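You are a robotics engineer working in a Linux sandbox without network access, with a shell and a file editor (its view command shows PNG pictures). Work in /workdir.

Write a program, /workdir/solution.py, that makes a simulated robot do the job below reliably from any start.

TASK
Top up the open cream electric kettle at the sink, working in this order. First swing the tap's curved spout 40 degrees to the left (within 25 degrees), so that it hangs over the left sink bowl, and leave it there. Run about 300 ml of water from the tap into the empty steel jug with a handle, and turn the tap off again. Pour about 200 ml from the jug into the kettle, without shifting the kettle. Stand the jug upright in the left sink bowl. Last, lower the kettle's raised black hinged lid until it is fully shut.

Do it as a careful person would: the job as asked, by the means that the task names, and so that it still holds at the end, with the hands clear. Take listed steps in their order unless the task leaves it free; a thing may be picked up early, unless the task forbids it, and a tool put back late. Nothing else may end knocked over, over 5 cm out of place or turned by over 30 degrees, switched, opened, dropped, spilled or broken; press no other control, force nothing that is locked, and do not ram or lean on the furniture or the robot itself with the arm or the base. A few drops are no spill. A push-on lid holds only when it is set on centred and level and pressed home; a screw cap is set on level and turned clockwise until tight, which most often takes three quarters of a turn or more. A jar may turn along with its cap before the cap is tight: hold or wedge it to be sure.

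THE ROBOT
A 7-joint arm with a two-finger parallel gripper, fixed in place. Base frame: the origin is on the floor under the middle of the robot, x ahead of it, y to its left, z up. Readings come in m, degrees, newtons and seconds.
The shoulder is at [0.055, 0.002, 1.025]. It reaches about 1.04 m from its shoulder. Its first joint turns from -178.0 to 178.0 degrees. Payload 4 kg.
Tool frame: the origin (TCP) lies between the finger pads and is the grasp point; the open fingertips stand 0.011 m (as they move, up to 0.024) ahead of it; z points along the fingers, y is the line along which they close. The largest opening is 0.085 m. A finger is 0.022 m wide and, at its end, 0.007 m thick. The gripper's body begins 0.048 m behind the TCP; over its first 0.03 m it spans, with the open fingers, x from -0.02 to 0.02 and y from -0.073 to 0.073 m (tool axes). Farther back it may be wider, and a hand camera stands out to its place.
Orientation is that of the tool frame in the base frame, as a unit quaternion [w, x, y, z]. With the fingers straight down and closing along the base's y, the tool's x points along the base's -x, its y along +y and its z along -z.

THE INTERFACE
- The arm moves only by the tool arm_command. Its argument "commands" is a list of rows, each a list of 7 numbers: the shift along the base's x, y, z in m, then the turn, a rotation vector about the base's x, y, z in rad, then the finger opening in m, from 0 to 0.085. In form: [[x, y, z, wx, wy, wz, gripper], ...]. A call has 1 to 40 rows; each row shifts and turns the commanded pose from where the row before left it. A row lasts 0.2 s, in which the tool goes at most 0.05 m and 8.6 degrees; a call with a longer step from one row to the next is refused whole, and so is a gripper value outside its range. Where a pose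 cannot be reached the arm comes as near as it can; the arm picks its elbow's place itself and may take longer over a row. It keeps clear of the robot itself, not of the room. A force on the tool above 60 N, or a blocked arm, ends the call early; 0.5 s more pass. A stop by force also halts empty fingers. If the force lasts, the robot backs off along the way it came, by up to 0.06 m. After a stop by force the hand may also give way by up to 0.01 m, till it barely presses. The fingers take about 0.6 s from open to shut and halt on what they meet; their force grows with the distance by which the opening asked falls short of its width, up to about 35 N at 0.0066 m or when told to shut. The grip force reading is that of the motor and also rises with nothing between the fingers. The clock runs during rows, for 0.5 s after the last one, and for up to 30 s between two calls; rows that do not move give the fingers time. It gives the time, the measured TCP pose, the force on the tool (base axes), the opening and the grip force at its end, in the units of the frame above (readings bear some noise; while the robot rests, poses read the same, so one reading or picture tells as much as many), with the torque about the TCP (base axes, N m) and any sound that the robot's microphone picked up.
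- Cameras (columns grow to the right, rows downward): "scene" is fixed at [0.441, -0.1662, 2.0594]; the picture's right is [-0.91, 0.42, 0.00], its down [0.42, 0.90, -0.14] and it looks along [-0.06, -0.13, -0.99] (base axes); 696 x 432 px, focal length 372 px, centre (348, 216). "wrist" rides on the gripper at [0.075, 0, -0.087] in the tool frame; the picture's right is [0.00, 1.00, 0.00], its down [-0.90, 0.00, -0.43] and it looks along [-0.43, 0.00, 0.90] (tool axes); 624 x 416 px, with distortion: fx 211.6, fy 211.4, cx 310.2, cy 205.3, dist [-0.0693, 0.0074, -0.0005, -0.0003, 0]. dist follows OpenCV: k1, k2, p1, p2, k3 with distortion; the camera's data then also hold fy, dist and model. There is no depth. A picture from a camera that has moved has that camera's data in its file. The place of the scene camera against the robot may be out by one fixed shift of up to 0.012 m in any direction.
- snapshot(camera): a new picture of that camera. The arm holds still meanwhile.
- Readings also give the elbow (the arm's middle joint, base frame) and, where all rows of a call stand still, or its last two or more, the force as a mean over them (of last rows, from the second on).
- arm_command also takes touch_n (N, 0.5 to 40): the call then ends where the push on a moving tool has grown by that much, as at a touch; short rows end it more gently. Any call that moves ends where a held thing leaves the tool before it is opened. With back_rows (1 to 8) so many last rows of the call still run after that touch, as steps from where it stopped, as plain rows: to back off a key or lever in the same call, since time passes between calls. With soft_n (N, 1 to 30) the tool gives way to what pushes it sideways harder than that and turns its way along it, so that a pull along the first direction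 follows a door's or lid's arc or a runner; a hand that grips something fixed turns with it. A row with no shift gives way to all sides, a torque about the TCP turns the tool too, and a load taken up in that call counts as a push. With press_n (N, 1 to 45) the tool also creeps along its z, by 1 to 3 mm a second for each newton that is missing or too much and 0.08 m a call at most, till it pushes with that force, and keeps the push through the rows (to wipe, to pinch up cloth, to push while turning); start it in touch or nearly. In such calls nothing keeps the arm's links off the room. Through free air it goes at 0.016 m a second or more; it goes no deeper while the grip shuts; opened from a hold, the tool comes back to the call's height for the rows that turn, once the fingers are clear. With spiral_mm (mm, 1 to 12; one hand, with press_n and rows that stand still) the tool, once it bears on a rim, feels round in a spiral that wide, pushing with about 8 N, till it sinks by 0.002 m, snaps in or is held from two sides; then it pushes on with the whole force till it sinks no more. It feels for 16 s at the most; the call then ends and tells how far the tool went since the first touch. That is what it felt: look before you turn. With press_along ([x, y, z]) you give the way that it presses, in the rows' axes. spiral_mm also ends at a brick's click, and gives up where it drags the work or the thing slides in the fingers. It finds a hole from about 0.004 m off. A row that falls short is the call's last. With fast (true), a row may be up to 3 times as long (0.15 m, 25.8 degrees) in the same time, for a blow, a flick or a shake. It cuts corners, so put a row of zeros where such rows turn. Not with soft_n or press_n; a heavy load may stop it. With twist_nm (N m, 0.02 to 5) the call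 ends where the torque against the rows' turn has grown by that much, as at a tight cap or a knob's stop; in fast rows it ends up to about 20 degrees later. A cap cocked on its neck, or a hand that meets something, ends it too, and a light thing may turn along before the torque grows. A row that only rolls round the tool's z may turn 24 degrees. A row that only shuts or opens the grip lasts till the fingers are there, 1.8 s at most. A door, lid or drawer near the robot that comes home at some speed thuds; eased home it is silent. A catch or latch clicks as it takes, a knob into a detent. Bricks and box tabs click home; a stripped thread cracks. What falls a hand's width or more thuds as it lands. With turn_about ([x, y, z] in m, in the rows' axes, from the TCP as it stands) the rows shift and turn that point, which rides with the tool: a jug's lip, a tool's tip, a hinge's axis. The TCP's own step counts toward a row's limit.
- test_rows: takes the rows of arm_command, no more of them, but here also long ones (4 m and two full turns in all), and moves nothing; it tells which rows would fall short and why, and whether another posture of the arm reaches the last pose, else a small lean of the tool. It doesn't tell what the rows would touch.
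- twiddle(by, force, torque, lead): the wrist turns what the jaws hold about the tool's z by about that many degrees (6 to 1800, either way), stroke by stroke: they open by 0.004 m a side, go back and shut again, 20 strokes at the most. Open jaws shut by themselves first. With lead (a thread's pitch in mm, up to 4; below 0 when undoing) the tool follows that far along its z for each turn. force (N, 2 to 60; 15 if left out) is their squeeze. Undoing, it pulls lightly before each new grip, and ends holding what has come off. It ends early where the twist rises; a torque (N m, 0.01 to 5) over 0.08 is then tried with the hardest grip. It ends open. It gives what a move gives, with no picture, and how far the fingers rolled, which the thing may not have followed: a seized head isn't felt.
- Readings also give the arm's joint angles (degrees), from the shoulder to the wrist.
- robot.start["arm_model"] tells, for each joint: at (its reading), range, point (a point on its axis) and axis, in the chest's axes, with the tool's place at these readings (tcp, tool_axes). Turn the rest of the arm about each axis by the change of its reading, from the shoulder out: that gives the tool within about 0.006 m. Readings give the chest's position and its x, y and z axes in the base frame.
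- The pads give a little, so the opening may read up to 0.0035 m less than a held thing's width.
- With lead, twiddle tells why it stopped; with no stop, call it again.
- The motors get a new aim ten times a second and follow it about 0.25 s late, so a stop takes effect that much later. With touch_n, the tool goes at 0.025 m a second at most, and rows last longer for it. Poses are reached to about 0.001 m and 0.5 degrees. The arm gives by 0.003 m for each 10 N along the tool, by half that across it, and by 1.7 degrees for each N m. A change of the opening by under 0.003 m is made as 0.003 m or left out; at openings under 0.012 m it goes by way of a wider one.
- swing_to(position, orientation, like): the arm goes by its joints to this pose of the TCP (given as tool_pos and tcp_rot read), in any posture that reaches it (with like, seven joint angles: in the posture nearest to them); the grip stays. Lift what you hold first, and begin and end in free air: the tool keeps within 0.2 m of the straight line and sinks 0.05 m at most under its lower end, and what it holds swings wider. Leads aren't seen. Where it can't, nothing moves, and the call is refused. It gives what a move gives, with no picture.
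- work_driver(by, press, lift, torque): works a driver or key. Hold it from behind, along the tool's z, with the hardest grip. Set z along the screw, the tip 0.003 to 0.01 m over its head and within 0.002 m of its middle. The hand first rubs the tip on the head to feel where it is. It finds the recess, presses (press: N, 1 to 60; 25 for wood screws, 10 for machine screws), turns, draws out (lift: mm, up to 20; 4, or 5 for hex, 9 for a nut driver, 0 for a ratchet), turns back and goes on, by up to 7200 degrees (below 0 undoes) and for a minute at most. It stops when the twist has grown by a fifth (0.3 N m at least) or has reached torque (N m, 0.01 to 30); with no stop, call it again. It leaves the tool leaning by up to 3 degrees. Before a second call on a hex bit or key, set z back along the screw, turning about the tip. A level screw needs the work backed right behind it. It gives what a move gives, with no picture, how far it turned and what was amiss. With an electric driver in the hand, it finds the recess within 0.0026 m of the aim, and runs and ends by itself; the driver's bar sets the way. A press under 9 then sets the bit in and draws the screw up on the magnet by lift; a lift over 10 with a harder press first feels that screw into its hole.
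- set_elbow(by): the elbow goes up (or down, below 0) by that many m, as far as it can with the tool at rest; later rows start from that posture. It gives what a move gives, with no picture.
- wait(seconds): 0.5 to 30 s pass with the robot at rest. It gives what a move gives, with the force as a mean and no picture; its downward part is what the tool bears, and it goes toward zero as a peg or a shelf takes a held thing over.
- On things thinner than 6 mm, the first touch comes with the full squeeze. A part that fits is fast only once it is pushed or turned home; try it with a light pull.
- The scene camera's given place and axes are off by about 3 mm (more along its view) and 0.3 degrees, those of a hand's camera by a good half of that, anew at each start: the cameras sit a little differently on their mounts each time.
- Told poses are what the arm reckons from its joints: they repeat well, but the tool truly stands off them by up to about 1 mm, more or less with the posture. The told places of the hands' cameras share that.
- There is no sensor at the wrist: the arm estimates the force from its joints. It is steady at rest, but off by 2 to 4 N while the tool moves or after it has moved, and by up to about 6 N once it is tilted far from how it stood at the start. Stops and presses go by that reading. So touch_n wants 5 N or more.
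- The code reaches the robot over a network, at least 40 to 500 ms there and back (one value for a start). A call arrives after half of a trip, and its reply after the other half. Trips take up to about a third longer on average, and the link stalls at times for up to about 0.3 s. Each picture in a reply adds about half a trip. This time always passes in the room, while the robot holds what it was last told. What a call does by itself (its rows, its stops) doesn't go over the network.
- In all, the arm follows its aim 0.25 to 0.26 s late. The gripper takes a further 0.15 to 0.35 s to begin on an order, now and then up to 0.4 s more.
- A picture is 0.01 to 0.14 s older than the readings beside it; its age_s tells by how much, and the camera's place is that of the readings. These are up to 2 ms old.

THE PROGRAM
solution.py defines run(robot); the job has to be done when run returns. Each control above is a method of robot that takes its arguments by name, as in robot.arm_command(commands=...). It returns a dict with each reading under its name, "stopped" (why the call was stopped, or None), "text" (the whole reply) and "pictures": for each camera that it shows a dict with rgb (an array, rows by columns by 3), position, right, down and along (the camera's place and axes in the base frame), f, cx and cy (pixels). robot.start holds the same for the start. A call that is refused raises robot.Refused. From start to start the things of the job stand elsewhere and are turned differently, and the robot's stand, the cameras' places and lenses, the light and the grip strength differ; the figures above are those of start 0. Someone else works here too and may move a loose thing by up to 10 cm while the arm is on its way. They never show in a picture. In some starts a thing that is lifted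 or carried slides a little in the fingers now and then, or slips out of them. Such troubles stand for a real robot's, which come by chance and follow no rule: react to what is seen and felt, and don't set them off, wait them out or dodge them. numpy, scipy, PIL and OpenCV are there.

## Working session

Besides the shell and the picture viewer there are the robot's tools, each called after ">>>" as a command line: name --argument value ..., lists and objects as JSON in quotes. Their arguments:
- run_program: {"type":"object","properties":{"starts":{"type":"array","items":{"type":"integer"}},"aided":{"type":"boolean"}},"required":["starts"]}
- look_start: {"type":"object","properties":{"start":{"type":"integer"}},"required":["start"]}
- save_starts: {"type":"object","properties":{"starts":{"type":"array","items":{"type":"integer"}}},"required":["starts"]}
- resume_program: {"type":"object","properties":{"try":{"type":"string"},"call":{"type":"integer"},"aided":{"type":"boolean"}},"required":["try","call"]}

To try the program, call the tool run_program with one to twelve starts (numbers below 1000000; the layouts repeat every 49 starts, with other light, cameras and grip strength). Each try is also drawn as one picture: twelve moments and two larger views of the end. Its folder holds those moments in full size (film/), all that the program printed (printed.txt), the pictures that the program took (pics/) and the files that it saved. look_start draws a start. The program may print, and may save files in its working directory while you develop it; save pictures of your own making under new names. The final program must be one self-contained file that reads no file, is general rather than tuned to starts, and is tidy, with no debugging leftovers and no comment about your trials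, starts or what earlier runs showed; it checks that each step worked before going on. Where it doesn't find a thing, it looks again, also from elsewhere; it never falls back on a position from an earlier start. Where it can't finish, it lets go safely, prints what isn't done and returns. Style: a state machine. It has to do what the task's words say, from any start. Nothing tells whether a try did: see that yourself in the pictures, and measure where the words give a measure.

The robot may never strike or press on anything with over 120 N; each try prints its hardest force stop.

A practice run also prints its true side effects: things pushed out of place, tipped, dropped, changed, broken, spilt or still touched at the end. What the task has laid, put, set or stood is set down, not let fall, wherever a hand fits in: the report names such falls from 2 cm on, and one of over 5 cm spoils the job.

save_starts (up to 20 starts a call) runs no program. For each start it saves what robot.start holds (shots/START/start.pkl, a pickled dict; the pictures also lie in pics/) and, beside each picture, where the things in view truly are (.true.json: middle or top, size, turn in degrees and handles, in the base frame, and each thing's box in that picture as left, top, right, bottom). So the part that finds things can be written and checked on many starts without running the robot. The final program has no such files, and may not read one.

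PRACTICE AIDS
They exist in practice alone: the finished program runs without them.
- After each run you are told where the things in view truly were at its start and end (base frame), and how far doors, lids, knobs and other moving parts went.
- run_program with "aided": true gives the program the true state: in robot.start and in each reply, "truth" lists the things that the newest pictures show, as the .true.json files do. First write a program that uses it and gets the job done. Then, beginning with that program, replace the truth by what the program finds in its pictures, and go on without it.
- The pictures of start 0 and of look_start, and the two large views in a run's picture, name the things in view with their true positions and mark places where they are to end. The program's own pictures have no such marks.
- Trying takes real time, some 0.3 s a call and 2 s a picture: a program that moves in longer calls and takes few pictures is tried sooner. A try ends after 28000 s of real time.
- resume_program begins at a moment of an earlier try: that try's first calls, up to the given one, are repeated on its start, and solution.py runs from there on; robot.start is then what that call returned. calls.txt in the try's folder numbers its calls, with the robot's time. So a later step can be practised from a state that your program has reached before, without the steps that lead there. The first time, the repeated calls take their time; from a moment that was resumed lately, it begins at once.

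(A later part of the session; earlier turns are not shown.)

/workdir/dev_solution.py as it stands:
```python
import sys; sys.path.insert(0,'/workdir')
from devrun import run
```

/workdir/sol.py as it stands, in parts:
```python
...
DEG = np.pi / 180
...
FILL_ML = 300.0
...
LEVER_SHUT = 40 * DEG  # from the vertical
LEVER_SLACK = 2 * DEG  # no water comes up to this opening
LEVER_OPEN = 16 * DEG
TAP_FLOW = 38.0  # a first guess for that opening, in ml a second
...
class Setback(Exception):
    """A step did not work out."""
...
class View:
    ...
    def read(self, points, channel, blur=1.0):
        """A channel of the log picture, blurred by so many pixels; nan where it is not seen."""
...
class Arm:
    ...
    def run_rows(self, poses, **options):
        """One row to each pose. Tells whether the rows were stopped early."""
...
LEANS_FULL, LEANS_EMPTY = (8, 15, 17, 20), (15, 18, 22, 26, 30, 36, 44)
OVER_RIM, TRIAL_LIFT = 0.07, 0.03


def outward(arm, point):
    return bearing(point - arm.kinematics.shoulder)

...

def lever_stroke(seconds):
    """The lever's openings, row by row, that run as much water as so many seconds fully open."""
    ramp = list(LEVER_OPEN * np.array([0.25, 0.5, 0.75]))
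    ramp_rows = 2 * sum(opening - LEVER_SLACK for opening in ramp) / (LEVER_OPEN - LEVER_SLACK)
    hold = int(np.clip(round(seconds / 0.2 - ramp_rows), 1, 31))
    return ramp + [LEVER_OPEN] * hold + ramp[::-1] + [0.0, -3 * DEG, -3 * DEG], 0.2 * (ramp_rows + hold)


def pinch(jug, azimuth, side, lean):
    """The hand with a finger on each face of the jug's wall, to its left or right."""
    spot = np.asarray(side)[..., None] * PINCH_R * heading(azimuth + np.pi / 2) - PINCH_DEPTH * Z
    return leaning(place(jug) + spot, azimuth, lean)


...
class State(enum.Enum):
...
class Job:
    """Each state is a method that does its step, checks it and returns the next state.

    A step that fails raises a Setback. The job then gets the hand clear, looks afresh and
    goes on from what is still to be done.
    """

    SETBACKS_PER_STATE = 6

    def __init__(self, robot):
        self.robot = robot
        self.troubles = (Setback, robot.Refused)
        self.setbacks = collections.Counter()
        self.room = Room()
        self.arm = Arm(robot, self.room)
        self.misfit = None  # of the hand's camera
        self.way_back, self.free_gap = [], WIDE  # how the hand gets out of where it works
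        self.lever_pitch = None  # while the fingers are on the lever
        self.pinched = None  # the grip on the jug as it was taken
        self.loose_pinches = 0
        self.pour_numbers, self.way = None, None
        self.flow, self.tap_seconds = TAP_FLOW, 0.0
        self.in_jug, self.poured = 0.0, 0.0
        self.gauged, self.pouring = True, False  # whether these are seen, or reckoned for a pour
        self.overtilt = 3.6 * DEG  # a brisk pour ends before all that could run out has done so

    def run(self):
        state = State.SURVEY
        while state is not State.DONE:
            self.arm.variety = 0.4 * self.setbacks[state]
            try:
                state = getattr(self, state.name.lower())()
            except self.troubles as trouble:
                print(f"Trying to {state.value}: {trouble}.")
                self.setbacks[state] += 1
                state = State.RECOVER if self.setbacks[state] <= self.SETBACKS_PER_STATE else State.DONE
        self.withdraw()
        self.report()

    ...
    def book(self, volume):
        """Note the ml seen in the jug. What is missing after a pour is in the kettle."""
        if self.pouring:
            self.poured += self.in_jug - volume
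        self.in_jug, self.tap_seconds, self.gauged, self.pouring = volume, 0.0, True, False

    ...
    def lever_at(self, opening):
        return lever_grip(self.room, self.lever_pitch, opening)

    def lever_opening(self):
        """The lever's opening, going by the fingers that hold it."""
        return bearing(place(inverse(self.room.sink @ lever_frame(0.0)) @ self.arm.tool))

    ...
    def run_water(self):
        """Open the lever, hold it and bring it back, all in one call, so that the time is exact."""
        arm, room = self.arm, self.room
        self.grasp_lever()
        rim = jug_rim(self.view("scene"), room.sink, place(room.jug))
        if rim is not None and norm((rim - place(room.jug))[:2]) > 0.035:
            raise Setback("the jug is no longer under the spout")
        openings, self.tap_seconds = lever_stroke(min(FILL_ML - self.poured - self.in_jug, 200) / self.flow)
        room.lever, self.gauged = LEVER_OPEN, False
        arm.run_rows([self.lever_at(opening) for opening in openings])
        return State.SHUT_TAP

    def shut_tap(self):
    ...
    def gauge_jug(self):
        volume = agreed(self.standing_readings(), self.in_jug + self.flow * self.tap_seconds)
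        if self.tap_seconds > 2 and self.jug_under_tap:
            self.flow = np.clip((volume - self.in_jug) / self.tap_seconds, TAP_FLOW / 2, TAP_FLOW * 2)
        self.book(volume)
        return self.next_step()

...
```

View /workdir/runs/026_start301/film.png

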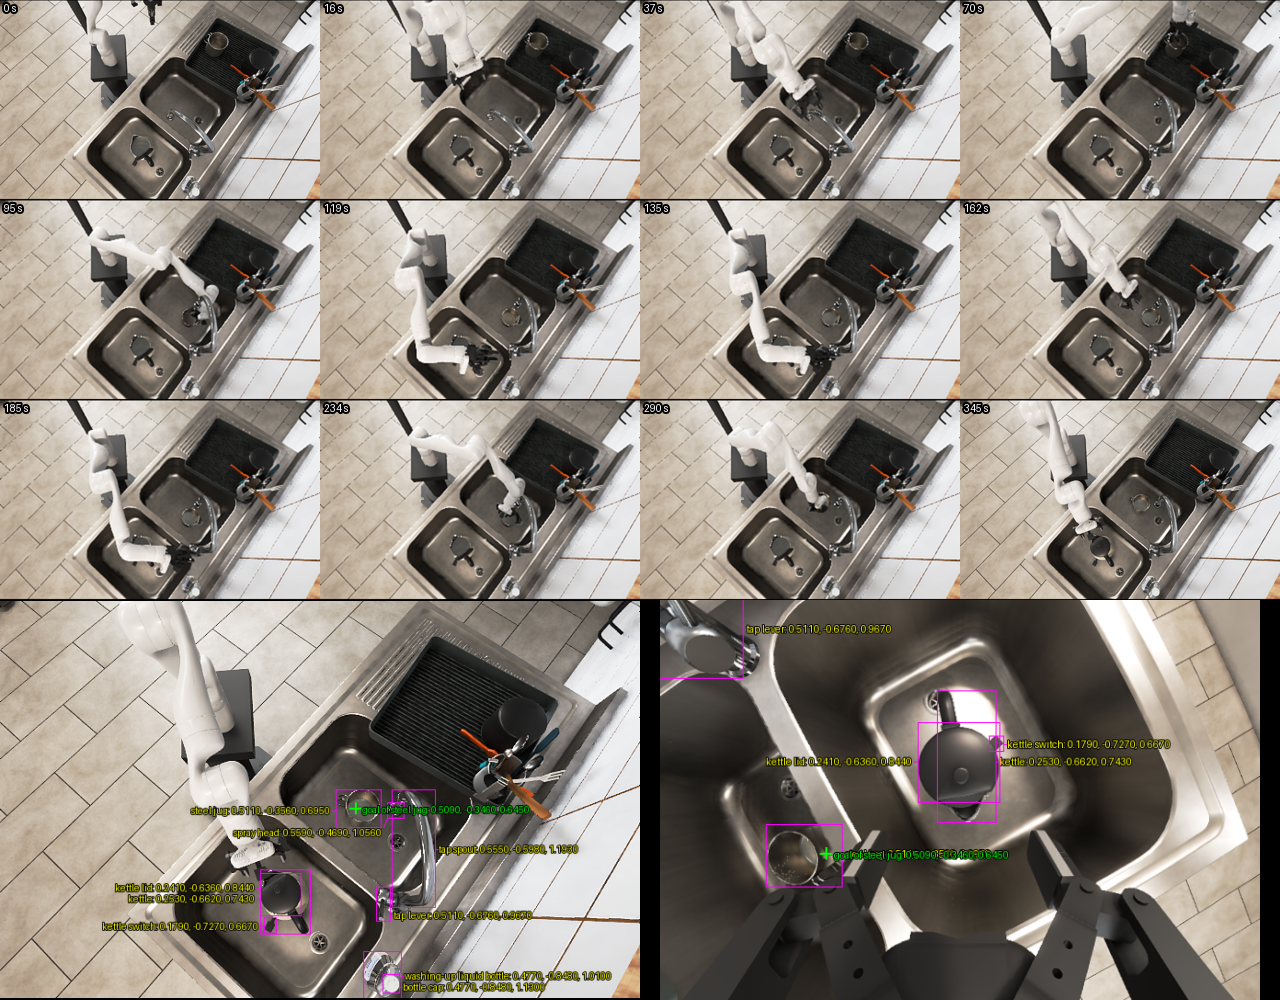

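```bash
cd /workdir; grep -n "LEVER_SLACK" src/*.py; python3 - <<'E'
def sub(f,a,b):
    s=open(f).read(); assert s.count(a)==1,(f,a,s.count(a)); open(f,'w').write(s.replace(a,b))
J='src/e_job.py'; P='src/c_plan.py'; W='src/d_ways.py'; S='src/b_see.py'; H='src/a_head.py'
s=open(W).read(); a=s.index('def lever_stroke'); b=s.index('def pinch(')
open(W,'w').write(s[:a]+s[b:])
sub(H,'LEVER_SLACK = 2 * DEG  # no water comes up to this opening\n','')
sub(W,'''OVER_RIM, TRIAL_LIFT = 0.07, 0.03
''','''OVER_RIM, TRIAL_LIFT = 0.07, 0.03
LEVER_FORTH = [share * LEVER_OPEN for share in (0.25, 0.5, 0.75, 1.0)]  # row by row
LEVER_BACK = [share * LEVER_OPEN for share in (0.75, 0.5, 0.25, 0.0, -0.19, -0.19)]
LEAST_DOSE = 1.4  # the seconds' worth of water that run when the one follows on the other
''')
sub(J,'''        """Open the lever, hold it and bring it back, all in one call, so that the time is exact."""
''','''        """Open the lever, hold it for a dose and bring it back."""
''')
sub(J,'''        openings, self.tap_seconds = lever_stroke(min(FILL_ML - self.poured - self.in_jug, 200) / self.flow)
        room.lever, self.gauged = LEVER_OPEN, False
        arm.run_rows([self.lever_at(opening) for opening in openings])
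        return State.SHUT_TAP
''','''        seconds = min(FILL_ML - self.poured - self.in_jug, 200) / self.flow
        room.lever, self.gauged = LEVER_OPEN, False
        arm.run_rows([self.lever_at(opening) for opening in LEVER_FORTH])
        if arm.pinching and self.lever_opening() > LEVER_OPEN / 2:
            opened = arm.reading["time"]
            hold = [LEVER_OPEN] * round((seconds - LEAST_DOSE) / 0.2)
            arm.run_rows([self.lever_at(opening) for opening in hold + LEVER_BACK])
            self.tap_seconds = arm.reading["time"] - opened - 0.5
        return State.SHUT_TAP
''')
sub(J,'''    SETBACKS_PER_STATE = 6
''','''    SETBACKS_PER_STATE, MOST_STEPS = 6, 100
''')
sub(J,"self.troubles = (Setback, robot.Refused)","self.troubles = (Setback, robot.Refused, ValueError)")
sub(J,'''        state = State.SURVEY
        while state is not State.DONE:
''','''        state, steps = State.SURVEY, 0
        while state is not State.DONE and steps < self.MOST_STEPS:
            steps += 1
''')
sub(J,'''        if self.tap_seconds > 2 and self.jug_under_tap:
            self.flow = np.clip((volume - self.in_jug) / self.tap_seconds, TAP_FLOW / 2, TAP_FLOW * 2)
        self.book(volume)
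''','''        timed = self.tap_seconds > 2 and self.jug_under_tap
        flow = (volume - self.in_jug) / self.tap_seconds if timed else self.flow
        self.book(volume)
        if flow < TAP_FLOW / 2:
            raise Setback("too little water has come into the jug")
        self.flow = flow
''')
E
sh build.sh; cp sol.py sol_run.py; cp solution.py fallback_026.py; cp dev_solution.py solution.py
```

```text
src/a_head.py:39:LEVER_SLACK = 2 * DEG  # no water comes up to this opening
src/d_ways.py:64:    ramp_rows = 2 * sum(opening - LEVER_SLACK for opening in ramp) / (LEVER_OPEN - LEVER_SLACK)
```

>>> run_program --starts '[212,303,304,305,306,307]' --aided true

```text
start 212: the program ran to its end; ended at 311 s after 121 calls; force stops 0; side effects: none; picture: runs/027_start212/film.png
truly, at the start (base frame, m): tap spout middle [0.425, -0.549, 1.193], turned to 0.0 degrees (shut 0.0, open 75.0); steel jug middle [0.815, 0.092, 0.96], turned 84.0 degrees; kettle middle [0.095, -0.531, 0.743], turned 87.0 degrees; left sink bowl top [0.438, -0.276, 0.645], turned -135.0 degrees; kettle lid middle [0.096, -0.51, 0.901], turned to 81.8 degrees (shut 0.0, open 82.0)
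truly, at the end (base frame, m): tap spout middle [0.486, -0.528, 1.193], turned to -40.4 degrees (shut 0.0, open 75.0); steel jug middle [0.425, -0.34, 0.695], turned 29.0 degrees; kettle middle [0.095, -0.531, 0.743], turned 87.0 degrees; kettle lid middle [0.093, -0.559, 0.844], turned to -0.0 degrees (shut 0.0, open 82.0); tap lever middle [0.44, -0.606, 0.967], turned to -0.0 degrees (shut 0.0, open 50.0); kettle switch middle [0.193, -0.513, 0.667], turned to 0.0 degrees (shut 0.0, open 14.0); spray head middle [0.493, -0.398, 1.056], turned to 10.0 degrees (shut 0.0, open 30.0); washing-up liquid bottle middle [0.459, -0.725, 1.01], turned -129.0 degrees; bottle cap middle [0.459, -0.725, 1.13], turned -129.0 degrees
truly, parts that move: tap spout turns from 0 (shut) to 75 (open) degrees: 0 at the start, -40.5 to 0 on the way, -40.4 at the end; kettle lid turns from 0 (shut) to 82 (open) degrees: 81.8 at the start, -0 to 81.8 on the way, -0 at the end; spray head turns from 0 (shut) to 30 (open) degrees: 10 at the start, 10 to 10 on the way, 10 at the end; tap lever turns from 0 (shut) to 50 (open) degrees: 0 at the start, 0 to 16.9 on the way, -0 at the end; teal tongs arm turns from -3 (shut) to 4 (open) degrees: -3 at the start, -3 to -3 on the way, -3 at the end; tongs arm turns from 0 (shut) to 20 (open) degrees: -0 at the start, -0 to -0 on the way, -0 at the end; kettle switch turns from 0 (shut) to 14 (open) degrees: 0 at the start, 0 to 0 on the way, 0 at the end
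Ran about 291 ml and poured about 291 ml.
The job is done.

start 303: the program ran to its end; ended at 326 s after 123 calls; force stops 0; side effects: none; picture: runs/027_start303/film.png
truly, at the start (base frame, m): tap spout middle [0.389, -0.584, 1.193], turned to 0.0 degrees (shut 0.0, open 75.0); steel jug middle [0.741, -0.032, 0.96], turned 152.0 degrees; kettle middle [0.119, -0.606, 0.743], turned 86.0 degrees; left sink bowl top [0.403, -0.311, 0.645], turned -135.0 degrees; kettle lid middle [0.12, -0.584, 0.901], turned to 81.8 degrees (shut 0.0, open 82.0); drain tray middle [0.738, -0.129, 0.923], turned -130.0 degrees
truly, at the end (base frame, m): tap spout middle [0.45, -0.563, 1.193], turned to -39.8 degrees (shut 0.0, open 75.0); steel jug middle [0.439, -0.341, 0.695], turned 145.0 degrees; kettle middle [0.119, -0.606, 0.743], turned 86.0 degrees; left sink bowl top [0.403, -0.311, 0.645], turned -135.0 degrees; kettle lid middle [0.116, -0.634, 0.844], turned to -0.0 degrees (shut 0.0, open 82.0); tap lever middle [0.405, -0.641, 0.967], turned to -0.0 degrees (shut 0.0, open 50.0); washing-up liquid bottle middle [0.373, -0.811, 1.01], turned -129.0 degrees; bottle cap middle [0.373, -0.811, 1.13], turned -129.0 degrees; spray head middle [0.455, -0.433, 1.056], turned to 10.0 degrees (shut 0.0, open 30.0); kettle switch middle [0.217, -0.589, 0.667], turned to 0.0 degrees (shut 0.0, open 14.0)
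truly, parts that move: tap spout turns from 0 (shut) to 75 (open) degrees: 0 at the start, -39.8 to 0.1 on the way, -39.8 at the end; kettle lid turns from 0 (shut) to 82 (open) degrees: 81.8 at the start, -0 to 81.8 on the way, -0 at the end; teal tongs arm turns from -3 (shut) to 4 (open) degrees: -3 at the start, -3 to -3 on the way, -3 at the end; spray head turns from 0 (shut) to 30 (open) degrees: 10 at the start, 10 to 10 on the way, 10 at the end; tongs arm turns from 0 (shut) to 20 (open) degrees: -0 at the start, -0 to -0 on the way, -0 at the end; tap lever turns from 0 (shut) to 50 (open) degrees: 0 at the start, 0 to 16.3 on the way, -0 at the end; kettle switch turns from 0 (shut) to 14 (open) degrees: 0 at the start, 0 to 0 on the way, 0 at the end
Trying to pick up the jug: the jug has moved.
Ran about 286 ml and poured about 199 ml.
The job is done.

start 304: the program ran to its end; ended at 331 s after 125 calls; force stops 0; side effects: none; picture: runs/027_start304/film.png
truly, at the start (base frame, m): tap spout middle [0.495, -0.549, 1.193], turned to 0.0 degrees (shut 0.0, open 75.0); steel jug middle [0.818, 0.031, 0.96], turned 25.0 degrees; kettle middle [0.264, -0.716, 0.743], turned -122.0 degrees; left sink bowl top [0.509, -0.276, 0.645], turned -135.0 degrees; kettle lid middle [0.253, -0.735, 0.901], turned to 81.8 degrees (shut 0.0, open 82.0)
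truly, at the end (base frame, m): tap spout middle [0.555, -0.528, 1.193], turned to -39.6 degrees (shut 0.0, open 75.0); steel jug middle [0.49, -0.33, 0.695], turned 0.0 degrees; kettle middle [0.264, -0.716, 0.743], turned -122.0 degrees; left sink bowl top [0.509, -0.276, 0.645], turned -135.0 degrees; kettle lid middle [0.279, -0.693, 0.844], turned to -0.0 degrees (shut 0.0, open 82.0); tap lever middle [0.511, -0.606, 0.967], turned to -0.0 degrees (shut 0.0, open 50.0); washing-up liquid bottle middle [0.522, -0.733, 1.01], turned -129.0 degrees; bottle cap middle [0.522, -0.733, 1.13], turned -129.0 degrees; spray head middle [0.56, -0.398, 1.056], turned to 10.0 degrees (shut 0.0, open 30.0); kettle switch middle [0.169, -0.685, 0.667], turned to 0.0 degrees (shut 0.0, open 14.0)
truly, parts that move: tap spout turns from 0 (shut) to 75 (open) degrees: 0 at the start, -39.6 to 0 on the way, -39.6 at the end; kettle lid turns from 0 (shut) to 82 (open) degrees: 81.8 at the start, -0 to 81.8 on the way, -0 at the end; spray head turns from 0 (shut) to 30 (open) degrees: 10 at the start, 10 to 10 on the way, 10 at the end; tap lever turns from 0 (shut) to 50 (open) degrees: 0 at the start, 0 to 16.5 on the way, -0 at the end; teal tongs arm turns from -3 (shut) to 4 (open) degrees: -3 at the start, -3 to -3 on the way, -3 at the end; tongs arm turns from 0 (shut) to 20 (open) degrees: -0 at the start, -0 to -0 on the way, -0 at the end; kettle switch turns from 0 (shut) to 14 (open) degrees: 0 at the start, 0 to 0 on the way, 0 at the end
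Ran about 295 ml and poured about 206 ml.
The job is done.

start 305: the program ran to its end; ended at 437 s after 164 calls; force stops 0; side effects: none; picture: runs/027_start305/film.png
truly, at the start (base frame, m): tap spout middle [0.46, -0.655, 1.193], turned to 0.0 degrees (shut 0.0, open 75.0); steel jug middle [0.839, -0.127, 0.96], turned -145.0 degrees; kettle middle [0.132, -0.718, 0.743], turned 15.0 degrees; left sink bowl top [0.474, -0.382, 0.645], turned -135.0 degrees; kettle lid middle [0.152, -0.712, 0.901], turned to 81.8 degrees (shut 0.0, open 82.0)
truly, at the end (base frame, m): tap spout middle [0.521, -0.634, 1.193], turned to -39.9 degrees (shut 0.0, open 75.0); steel jug middle [0.492, -0.445, 0.695], turned 164.0 degrees; kettle middle [0.132, -0.718, 0.743], turned 15.0 degrees; left sink bowl top [0.474, -0.382, 0.645], turned -135.0 degrees; kettle lid middle [0.104, -0.725, 0.844], turned to -0.0 degrees (shut 0.0, open 82.0); tap lever middle [0.476, -0.712, 0.967], turned to -0.0 degrees (shut 0.0, open 50.0); kettle switch middle [0.18, -0.805, 0.667], turned to 0.0 degrees (shut 0.0, open 14.0); washing-up liquid bottle middle [0.442, -0.883, 1.01], turned -129.0 degrees; bottle cap middle [0.442, -0.883, 1.13], turned -129.0 degrees
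truly, parts that move: tap spout turns from 0 (shut) to 75 (open) degrees: 0 at the start, -40 to 0 on the way, -39.9 at the end; kettle lid turns from 0 (shut) to 82 (open) degrees: 81.8 at the start, -0 to 81.8 on the way, -0 at the end; spray head turns from 0 (shut) to 30 (open) degrees: 10 at the start, 10 to 10 on the way, 10 at the end; teal tongs arm turns from -3 (shut) to 4 (open) degrees: -3 at the start, -3 to -3 on the way, -3 at the end; tongs arm turns from 0 (shut) to 20 (open) degrees: -0 at the start, -0 to -0 on the way, -0 at the end; tap lever turns from 0 (shut) to 50 (open) degrees: 0 at the start, 0 to 16.9 on the way, -0 at the end; kettle switch turns from 0 (shut) to 14 (open) degrees: 0 at the start, 0 to 0 on the way, 0 at the end
Trying to stand the jug in the left bowl: a move fell short (stopped in row 5: the held thing left the tool; the commanded pose is now the measured one).
Trying to pick up the jug: the jug has moved.
Trying to take the full jug: the jug gives way in the fingers.
Ran about 299 ml and poured about 209 ml.
The job is done.

start 306: the program ran to its end; ended at 473 s after 157 calls; force stops 0; side effects: none; picture: runs/027_start306/film.png
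truly, at the start (base frame, m): tap spout middle [0.425, -0.549, 1.193], turned to 0.0 degrees (shut 0.0, open 75.0); steel jug middle [0.683, 0.0, 0.96], turned 61.0 degrees; kettle middle [0.137, -0.518, 0.743], turned -128.0 degrees; left sink bowl top [0.438, -0.276, 0.645], turned -135.0 degrees; kettle lid middle [0.124, -0.535, 0.901], turned to 81.8 degrees (shut 0.0, open 82.0)
truly, at the end (base frame, m): tap spout middle [0.486, -0.528, 1.193], turned to -40.0 degrees (shut 0.0, open 75.0); steel jug middle [0.452, -0.311, 0.695], turned 58.0 degrees; kettle middle [0.137, -0.518, 0.743], turned -128.0 degrees; left sink bowl top [0.438, -0.276, 0.645], turned -135.0 degrees; kettle lid middle [0.155, -0.496, 0.844], turned to -0.0 degrees (shut 0.0, open 82.0); spray head middle [0.491, -0.398, 1.056], turned to 10.0 degrees (shut 0.0, open 30.0); tap lever middle [0.44, -0.606, 0.967], turned to -0.0 degrees (shut 0.0, open 50.0); kettle switch middle [0.046, -0.477, 0.667], turned to 0.0 degrees (shut 0.0, open 14.0); washing-up liquid bottle middle [0.464, -0.72, 1.01], turned -129.0 degrees; bottle cap middle [0.464, -0.72, 1.13], turned -129.0 degrees
truly, parts that move: tap spout turns from 0 (shut) to 75 (open) degrees: 0 at the start, -40 to 0 on the way, -40 at the end; kettle lid turns from 0 (shut) to 82 (open) degrees: 81.8 at the start, -0 to 81.8 on the way, -0 at the end; spray head turns from 0 (shut) to 30 (open) degrees: 10 at the start, 10 to 10 on the way, 10 at the end; tap lever turns from 0 (shut) to 50 (open) degrees: 0 at the start, 0 to 16.8 on the way, -0 at the end; teal tongs arm turns from -3 (shut) to 4 (open) degrees: -3 at the start, -3 to -3 on the way, -3 at the end; tongs arm turns from 0 (shut) to 20 (open)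 degrees: -0 at the start, -0 to -0 on the way, -0 at the end; right light switch turns from 5 (shut) to -5 (open) degrees: -5 at the start, -5 to -5 on the way, -5 at the end; kettle switch turns from 0 (shut) to 14 (open) degrees: 0 at the start, 0 to 0 on the way, 0 at the end
Trying to pick up the jug: the jug has moved.
Trying to take the full jug: it found no way there; nothing moved.
Ran about 305 ml and poured about 200 ml.
The job is done.

start 307: the program ran to its end; ended at 309 s after 115 calls; force stops 0; side effects: none; picture: runs/027_start307/film.png
truly, at the start (base frame, m): tap spout middle [0.46, -0.584, 1.193], turned to 0.0 degrees (shut 0.0, open 75.0); steel jug middle [0.803, 0.085, 0.96], turned -139.0 degrees; kettle middle [0.178, -0.658, 0.743], turned 59.0 degrees; left sink bowl top [0.474, -0.311, 0.645], turned -135.0 degrees; kettle lid middle [0.189, -0.639, 0.901], turned to 81.8 degrees (shut 0.0, open 82.0)
truly, at the end (base frame, m): tap spout middle [0.521, -0.563, 1.193], turned to -40.4 degrees (shut 0.0, open 75.0); steel jug middle [0.515, -0.332, 0.695], turned -179.0 degrees; kettle middle [0.178, -0.658, 0.743], turned 59.0 degrees; left sink bowl top [0.474, -0.311, 0.645], turned -135.0 degrees; kettle lid middle [0.163, -0.682, 0.844], turned to -0.0 degrees (shut 0.0, open 82.0); tap lever middle [0.476, -0.641, 0.967], turned to -0.0 degrees (shut 0.0, open 50.0); washing-up liquid bottle middle [0.489, -0.765, 1.01], turned -129.0 degrees; bottle cap middle [0.489, -0.765, 1.13], turned -129.0 degrees; kettle switch middle [0.273, -0.687, 0.667], turned to 0.0 degrees (shut 0.0, open 14.0); spray head middle [0.528, -0.434, 1.056], turned to 10.1 degrees (shut 0.0, open 30.0)
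truly, parts that move: tap spout turns from 0 (shut) to 75 (open) degrees: 0 at the start, -40.4 to 0 on the way, -40.4 at the end; kettle lid turns from 0 (shut) to 82 (open) degrees: 81.8 at the start, -0 to 81.8 on the way, -0 at the end; spray head turns from 0 (shut) to 30 (open) degrees: 10 at the start, 10 to 10.1 on the way, 10.1 at the end; tap lever turns from 0 (shut) to 50 (open) degrees: 0 at the start, 0 to 16.5 on the way, -0 at the end; teal tongs arm turns from -3 (shut) to 4 (open) degrees: -3 at the start, -3 to -3 on the way, -3 at the end; tongs arm turns from 0 (shut) to 20 (open) degrees: -0 at the start, -0 to -0 on the way, -0 at the end; kettle switch turns from 0 (shut) to 14 (open) degrees: 0 at the start, 0 to 0 on the way, 0 at the end
Ran about 292 ml and poured about 193 ml.
The job is done.
```

```bash
cd /workdir; grep -A22 "== pour" runs/027_start212/dbg.txt | cut -c1-170; echo; sed -n '/== fetch_jug/,$p' runs/027_start305/dbg.txt | cut -c1-190; grep -n "left the tool" -B6 -A12 runs/027_start305/log.txt | cut -c1-330
```

```text
== pour call 89 t=228 in_jug 291 poured 0 flow 34.0 swing 40.0
view 20 call 91 t=233 w=0.0028 pour.check_firm_grip.check_grip wrist  sink [ 2. -1.  0. -0.] jug [ -8.  28. -18.  -4.] kettle [-2. -0. -0.  1.]
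    held 0.432 [-0.226  0.217 -0.48 ] [-0.541  0.052]
view 21 call 95 t=244 w=0.0028 pour.agreed.held_readings.check_grip wrist  sink [ 2. -1.  0. -0.] jug [ -8.  27. -16.  -3.] kettle [-2. -0. -0.  1.]
    held 0.418 [-0.006  0.217 -0.559] [1.731 1.396]
    water 0.152
    reading 0.0 expected 91.079
view 22 call 98 t=249 w=0.0028 pour.agreed.held_readings.check_grip wrist  sink [ 2. -1.  0. -0.] jug [ -8.  23. -13.  -4.] kettle [-2. -0. -0.  1.]
    held 0.44 [ 0.081  0.038 -1.019] [2.01  1.706]
    water 0.192
    reading 0.0 expected 91.079
== place_jug call 98 t=249 in_jug 0 poured 291 flow 34.0 swing 40.0
view 23 call 102 t=267 w=0.0028 place_jug.bring_jug_low.check_grip wrist  sink [ 2. -1.  0. -0.] jug [ 2.  0.  3. -6.] kettle [-2. -0. -0.  1.]
    held 0.501 [-2.052 -0.228  5.108] [2.273 0.514]
view 24 call 107 t=276 w=0.0400 place_jug wrist  sink [ 2. -1.  0. -0.] jug [ 4.  0.  1. -5.] kettle [-2. -0. -0.  1.]
    jug 0.543
== shut_lid call 107 t=276 in_jug 0 poured 291 flow 34.0 swing 40.0
view 25 call 111 t=284 w=0.0852 shut_lid.find_kettle.find_kettle.look_at wrist  sink [ 2. -1.  0. -0.] jug [ 1.  0. -1. -5.] kettle [-2. -0. -0.  1.]
    kettle 1.253 2.56
view 26 call 114 t=290 w=0.0000 shut_lid wrist  sink [ 2. -1.  0. -0.] jug [ 1.  0. -1. -5.] kettle [-2. -1. -0.  1.]
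    kettle 1.58 -0.437
view 27 call 121 t=311 w=0.0848 shut_lid.look_at wrist  sink [ 2. -1.  0. -0.] jug [ 1.  0. -1. -5.] kettle [-2. -1. -0.  1.]
    kettle 0.602 -1.827

== fetch_jug call 18 t=49 in_jug 0 poured 0 flow 38.0 swing 40.1
view 5 call 21 t=57 w=0.0403 fetch_jug.pick_up wrist  sink [-2.  1.  0. -0.] jug [ 1.  3. -0. -0.] kettle [ 0.  1.  0. -1.]
    jug 0.691
view 6 call 25 t=66 w=0.0072 fetch_jug.pick_up.check_grip wrist  sink [-2.  1.  0. -0.] jug [-2. -0.  2.  1.] kettle [ 0.  1.  0. -1.]
    held 0.499 [ 0.084 -1.657 -0.652] [ 1.881 -1.08 ]
view 7 call 27 t=70 w=0.0072 fetch_jug.pick_up.check_grip wrist  sink [-2.  1.  0. -0.] jug [-1. -1.  2.  1.] kettle [ 0.  1.  0. -1.]
    held 0.505 [-0.139 -1.534 -0.723] [ 1.798 -0.991]
== place_jug call 27 t=70 in_jug 0 poured 0 flow 38.0 swing 40.1
!! Setback('a move fell short (stopped in row 5: the held thing left the tool; the commanded pose is now the measured one)')
== recover call 28 t=73 in_jug 0 poured 0 flow 38.0 swing 40.1
== find_jug call 30 t=77 in_jug 0 poured 0 flow 38.0 swing 40.1
view 8 call 33 t=81 w=0.0853 find_jug.look_at wrist  sink [-2.  1.  0. -0.] kettle [ 0.  1.  0. -1.]
    jug 0.767
    handle 0.785 0.299
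== fetch_jug call 33 t=81 in_jug 0 poured 0 flow 38.0 swing 40.1
view 9 call 36 t=92 w=0.0400 fetch_jug.pick_up wrist  sink [-2.  1.  0. -0.] jug [-54.  12.  -0.   0.] kettle [ 0.  1.  0. -1.]
    jug 0.762
!! Setback('the jug has moved')
== recover call 36 t=92 in_jug 0 poured 0 flow 38.0 swing 40.1
== find_jug call 37 t=94 in_jug 0 poured 0 flow 38.0 swing 40.1
view 10 call 40 t=99 w=0.0853 find_jug.look_at wrist  sink [-2.  1.  0. -0.] jug [-0.  3.  0.  0.] kettle [ 0.  1.  0. -1.]
    jug 0.759
    handle 0.825 0.18
== fetch_jug call 40 t=99 in_jug 0 poured 0 flow 38.0 swing 40.1
view 11 call 43 t=107 w=0.0403 fetch_jug.pick_up wrist  sink [-2.  1.  0. -0.] jug [-0.  3. -0.  0.] kettle [ 0.  1.  0. -1.]
    jug 0.703
view 12 call 47 t=116 w=0.0055 fetch_jug.pick_up.check_grip wrist  sink [-2.  1.  0. -0.] jug [-0. -3.  1.  2.] kettle [ 0.  1.  0. -1.]
    held 0.504 [-1.492 -2.172 -1.82 ] [ 2.188 -0.274]
view 13 call 49 t=119 w=0.0055 fetch_jug.pick_up.check_grip wrist  sink [-2.  1.  0. -0.] jug [-0. -3.  0.  2.] kettle [ 0.  1.  0. -1.]
    held 0.493 [-1.257 -2.174 -2.096] [ 2.284 -0.186]
== place_jug call 49 t=119 in_jug 0 poured 0 flow 38.0 swing 40.1
view 14 call 51 t=129 w=0.0055 place_jug.bring_jug_low.check_grip wrist  sink [-2.  1.  0. -0.] jug [-0. -2.  0.  2.] kettle [ 0.  1.  0. -1.]
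    held 0.506 [-1.86  -2.291 -1.834] [2.061 0.044]
view 15 call 56 t=138 w=0.0400 place_jug wrist  sink [-2.  1.  0. -0.] jug [-1. -2.  1.  1.] kettle [ 0.  1.  0. -1.]
    jug 0.525
== run_water call 56 t=138 in_jug 0 poured 0 flow 38.0 swing 40.1
view 16 call 64 t=161 w=0.0099 run_water scene  sink [-2.  1.  0. -0.] jug [-1.  1.  0.  1.] kettle [ 0.  1.  0. -1.]
    jug 0.162
== shut_tap call 66 t=169 in_jug 0 poured 0 flow 38.0 swing 40.1
== gauge_jug call 69 t=174 in_jug 0 poured 0 flow 38.0 swing 40.1
view 17 call 75 t=189 w=0.0853 gauge_jug.agreed.standing_readings.look_at wrist  sink [-2.  1.  0. -0.] jug [-1.  1.  0.  1.] kettle [ 0.  1.  0. -1.]
    jug 0.708
    water 0.457
    reading 187.741 expected 201.4
== run_water call 75 t=189 in_jug 190 poured 0 flow 35.9 swing 40.1
view 18 call 84 t=213 w=0.0099 run_water scene  sink [-2.  1.  0. -0.] jug [-0.  2. -0.  1.] kettle [ 0.  1.  0. -1.]
    jug 0.144
== shut_tap call 86 t=219 in_jug 190 poured 0 flow 35.9 swing 40.1
== gauge_jug call 89 t=225 in_jug 190 poured 0 flow 35.9 swing 40.1
view 19 call 95 t=239 w=0.0847 gauge_jug.agreed.standing_readings.look_at wrist  sink [-2.  1.  0. -0.] jug [-0.  2. -0.  1.] kettle [ 0.  1.  0. -1.]
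    jug 0.705
    water 0.461
    reading 297.753 expected 301.881
== take_jug call 95 t=239 in_jug 299 poured 0 flow 34.9 swing 40.1
view 20 call 98 t=246 w=0.0847 take_jug.find_kettle.find_kettle.look_at wrist  sink [-2.  1.  0. -0.] jug [-0.  2.  0.  1.] kettle [ 0.  1.  0. -1.]
    kettle 1.401 5.653
view 21 call 104 t=268 w=0.0403 take_jug.pick_up wrist  sink [-2.  1.  0. -0.] jug [-0.  2.  0.  1.] kettle [3. 3. 0. 2.]
    jug 0.561
view 22 call 108 t=277 w=0.0064 take_jug.pick_up.check_grip wrist  sink [-2.  1.  0. -0.] jug [-4.  2. 29.  0.] kettle [3. 3. 0. 2.]
    held 0.421 [-6.012 -0.213 30.505] [-0.095  0.979]
!! Setback('the jug gives way in the fingers')
== recover call 112 t=286 in_jug 299 poured 0 flow 34.9 swing 40.1
== find_jug call 112 t=286 in_jug 299 poured 0 flow 34.9 swing 40.1
view 23 call 116 t=295 w=0.0853 find_jug.look_at wrist  sink [-2.  1.  0. -0.] kettle [3. 3. 0. 2.]
    jug 0.706
view 24 call 118 t=298 w=0.0853 find_jug.look_at wrist  sink [-2.  1.  0. -0.] jug [-1.  2. -0. 29.] kettle [3. 3. 0. 2.]
    jug 0.609
    handle 0.19 0.073
== take_jug call 118 t=298 in_jug 299 poured 0 flow 34.9 swing 40.1
view 25 call 121 t=305 w=0.0853 take_jug.find_kettle.find_kettle.look_at wrist  sink [-2.  1.  0. -0.] jug [-1.  2.  0. -5.] kettle [3. 3. 0. 2.]
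    kettle 1.592 4.185
view 26 call 126 t=322 w=0.0403 take_jug.pick_up wrist  sink [-2.  1.  0. -0.] jug [-1.  2.  0. -5.] kettle [3. 2. 0. 2.]
    jug 0.559
view 27 call 130 t=331 w=0.0064 take_jug.pick_up.check_grip wrist  sink [-2.  1.  0. -0.] jug [-3.  0.  0. -7.] kettle [3. 2. 0. 2.]
    held 0.501 [-0.312 -0.214  2.419] [0.321 0.589]
== carry_jug call 130 t=331 in_jug 299 poured 0 flow 34.9 swing 40.1
view 28 call 132 t=337 w=0.0064 carry_jug.check_firm_grip.check_grip wrist  sink [-2.  1.  0. -0.] jug [-5.  1.  5. -6.] kettle [3. 2. 0. 2.]
    held 0.42 [-1.506  0.446  6.505] [-0.042 -1.64 ]
    lookout hidden 0.0 0.061
view 29 call 134 t=346 w=0.0064 carry_jug.check_firm_grip.check_grip wrist  sink [-2.  1.  0. -0.] jug [-5.  1.  3. -6.] kettle [3. 2. 0. 2.]
    held 0.375 [0.078 0.079 3.998] [-0.524 -2.755]
    kettle 1.441 -0.645
view 30 call 136 t=355 w=0.0064 carry_jug.check_firm_grip.check_grip wrist  sink [-2.  1.  0. -0.] jug [-28.   7. -16.  -8.] kettle [3. 2. 0. 2.]
    held 0.453 [-0.383  0.987  5.723] [-0.909 -2.695]
    kettle 0.4 -0.84
== pour call 136 t=355 in_jug 299 poured 0 flow 34.9 swing 40.1
view 31 call 138 t=360 w=0.0064 pour.check_firm_grip.check_grip wrist  sink [-2.  1.  0. -0.] jug [-32.   8. -24.  -8.] kettle [3. 2. 0. 2.]
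    held 0.449 [-0.149 -0.415  4.634] [-1.282 -3.125]
view 32 call 142 t=372 w=0.0064 pour.agreed.held_readings.check_grip wrist  sink [-2.  1.  0. -0.] jug [-32.   8. -24.  -8.] kettle [3. 2. 0. 2.]
    held 0.442 [ 1.056 -1.713  0.578] [ 0.499 -4.361]
    water 0.274
    reading 87.311 expected 98.578
== place_jug call 142 t=372 in_jug 90 poured 209 flow 34.9 swing 40.1
view 33 call 145 t=386 w=0.0061 place_jug.bring_jug_low.check_grip wrist  sink [-2.  1.  0. -0.] jug [-6.  2.  4. -6.] kettle [3. 2. 0. 2.]
    held 0.464 [-1.028 -0.32   7.385] [-1.782 -4.967]
view 34 call 150 t=397 w=0.0400 place_jug wrist  sink [-2.  1.  0. -0.] jug [-2.  2.  1. -6.] kettle [3. 2. 0. 2.]
    jug 0.618
== shut_lid call 150 t=397 in_jug 90 poured 209 flow 34.9 swing 40.1
view 35 call 154 t=406 w=0.0853 shut_lid.find_kettle.find_kettle.look_at wrist  sink [-2.  1.  0. -0.] jug [-1.  2. -0. -6.] kettle [3. 2. 0. 2.]
    kettle 1.511 4.881
view 36 call 157 t=413 w=0.0000 shut_lid wrist  sink [-2.  1.  0. -0.] jug [-1.  2. -0. -6.] kettle [3. 3. 0. 1.]
    kettle 1.843 -0.051
view 37 call 164 t=436 w=0.0853 shut_lid.look_at wrist  sink [-2.  1.  0. -0.] jug [-1.  2. -0. -6.] kettle [3. 3. 0. 1.]
    kettle 0.543 0.694
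22-22 arm_command 7.7s {'commands': '16 rows gap 0.040', 'touch_n': 8} time: 62.2 | tool_pos: [0.8207, -0.0823, 0.988] | force: [-0.2, -0.1, -2.2] | finger_gap: 0.0403 | gripper_force: 0.2 | joint angles: [-8.4, 53.2, -2.5, 37.3, -1.4, 67.9, 9.5]
23-23 arm_command 5.3s {'commands': '3 rows gap 0.000'} time: 64.2 | tool_pos: [0.8209, -0.0825, 0.9884] | force: [1.0, -0.7, -0.8] | mean force: [0.48, -0.46, -1.41] | finger_gap: 0.0075 | gripper_force: 20.2 | joint angles: [-8.3, 53.2, -2.4, 37.2, -1.2, 68.0, 9.6]
24-24 arm_command 4.9s {'commands': '5 rows gap 0.000'} time: 66.0 | tool_pos: [0.82, -0.0829, 1.0176] | force: [0.1, -0.6, -3.8] | finger_gap: 0.0072 | gripper_force: 20.8 | joint angles: [-8.4, 53.4, -2.5, 31.4, -1.6, 73.6, 9.4]
25-25 snapshot 1.8s {'camera': 'wrist'} taken
26-26 arm_command 8.0s {'commands': '10 rows gap 0.000'} time: 70.1 | tool_pos: [0.7881, -0.0497, 1.0887] | force: [0.7, -0.7, -3.4] | finger_gap: 0.0072 | gripper_force: 21.3 | joint angles: [-5.7, 47.0, -2.1, 31.3, -1.0, 80.0, 6.5]
27-27 snapshot 2.5s {'camera': 'wrist'} taken
28:28 arm_command 5.9s {'commands': '37 rows gap 0.000'} time: 73.2 | tool_pos: [0.727, -0.107, 1.0888] | force: [-0.5, 0.5, -0.7] | finger_gap: 0.0 | gripper_force: 16.2 | joint angles: [-9.9, 35.5, -0.3, 53.0, -1.1, 69.3, 2.9] | heard: thud | stopped in row 5: the held thing left the tool; the commanded pose is now the measure
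29-29 arm_command 4.4s {'commands': '3 rows gap 0.040'} time: 75.0 | tool_pos: [0.7269, -0.1073, 1.0892] | force: [0.8, -0.1, -0.9] | mean force: [0.77, -0.19, -0.97] | finger_gap: 0.04 | gripper_force: 0.1 | joint angles: [-9.8, 35.6, -0.2, 52.8, -1.0, 69.5, 2.8]
30-30 arm_command 4.0s {'commands': '6 rows gap 0.040'} time: 77.0 | tool_pos: [0.7275, -0.1073, 1.1585] | force: [-1.0, 0.7, -1.1] | finger_gap: 0.04 | gripper_force: 0.1 | joint angles: [-9.7, 37.7, 0.2, 36.1, -1.2, 84.0, 2.7]
31-31 arm_command 4.8s {'commands': '3 rows gap 0.085'} time: 79.4 | tool_pos: [0.7274, -0.1074, 1.159] | force: [1.2, 2.1, -2.0] | mean force: [0.84, 1.79, -1.84] | finger_gap: 0.0853 | gripper_force: 0.1 | joint angles: [-9.7, 37.7, 0.1, 36.1, -1.2, 84.1, 2.7]
32-32 swing_to 2.6s {'position': [0.709, -0.13, 1.124], 'orientation': [0.015, 0.983, -0.099, 0.151], 'like': [-11.489, 38.369, -0.051, 39.724, 0.044, 84.412, -0.025]} time: 80.6 | tool_pos: [0.709, -0.1302, 1.125] | force: [-0.1, 0.4, -1.5] | finger_gap: 0.0853 | gripper_force: 0.0 | joint angles: [-10.9, 38.3, 1.4, 39.7, -1.0,
33-33 snapshot 2.2s {'camera': 'wrist'} taken
34-34 arm_command 21.1s {'commands': '3 rows gap 0.040'} time: 89.9 | tool_pos: [0.7088, -0.131, 1.1245] | force: [-0.3, -0.5, -0.3] | mean force: [-0.33, -0.52, -0.32] | finger_gap: 0.04 | gripper_force: 0.0 | joint angles: [-11.1, 38.3, 1.3, 39.9, -1.0, 84.3, 0.4]
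35-35 swing_to 8.3s {'position': [0.761, -0.058, 1.058], 'orientation': [0.01, 0.988, -0.079, 0.13], 'like': [-4.303, 48.116, -0.051, 32.551, 1.321, 84.392, -4.878]} time: 92.1 | tool_pos: [0.7609, -0.0583, 1.058] | force: [-1.1, 0.3, -0.3] | finger_gap: 0.04 | gripper_force: 0.1 | joint angles: [-4.0, 48.3, 1.6, 32.0, -0.2, 84.
36-36 snapshot 2.6s {'camera': 'wrist'} taken
37-37 arm_command 4.6s {'commands': '3 rows gap 0.040'} time: 94.3 | tool_pos: [0.7609, -0.0583, 1.058] | force: [-1.1, 0.3, -0.3] | mean force: [-1.06, 0.3, -0.28] | finger_gap: 0.04 | gripper_force: 0.1 | joint angles: [-4.0, 48.3, 1.6, 32.0, -0.2, 84.9, -4.3]
38-38 arm_command 8.1s {'commands': '3 rows gap 0.085'} time: 97.2 | tool_pos: [0.7611, -0.0578, 1.0571] | force: [0.3, 0.7, -0.2] | mean force: [-0.45, 0.17, -0.54] | finger_gap: 0.0853 | gripper_force: 0.0 | joint angles: [-3.9, 48.3, 1.6, 32.3, -0.2, 84.6, -4.3]
39-39 swing_to 5.0s {'position': [0.761, -0.094, 1.124], 'orientation': [0.01, 0.986, -0.067, 0.152], 'like': [-7.737, 51.424, -0.16, 13.844, 0.161, 97.237, -0.057]} time: 99.1 | tool_pos: [0.7614, -0.0942, 1.1228] | force: [-0.9, -0.3, -1.1] | finger_gap: 0.0853 | gripper_force: 0.1 | joint angles: [-7.5, 52.0, 1.4, 12.5, -1.0,
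40-40 snapshot 1.6s {'camera': 'wrist'} taken
```

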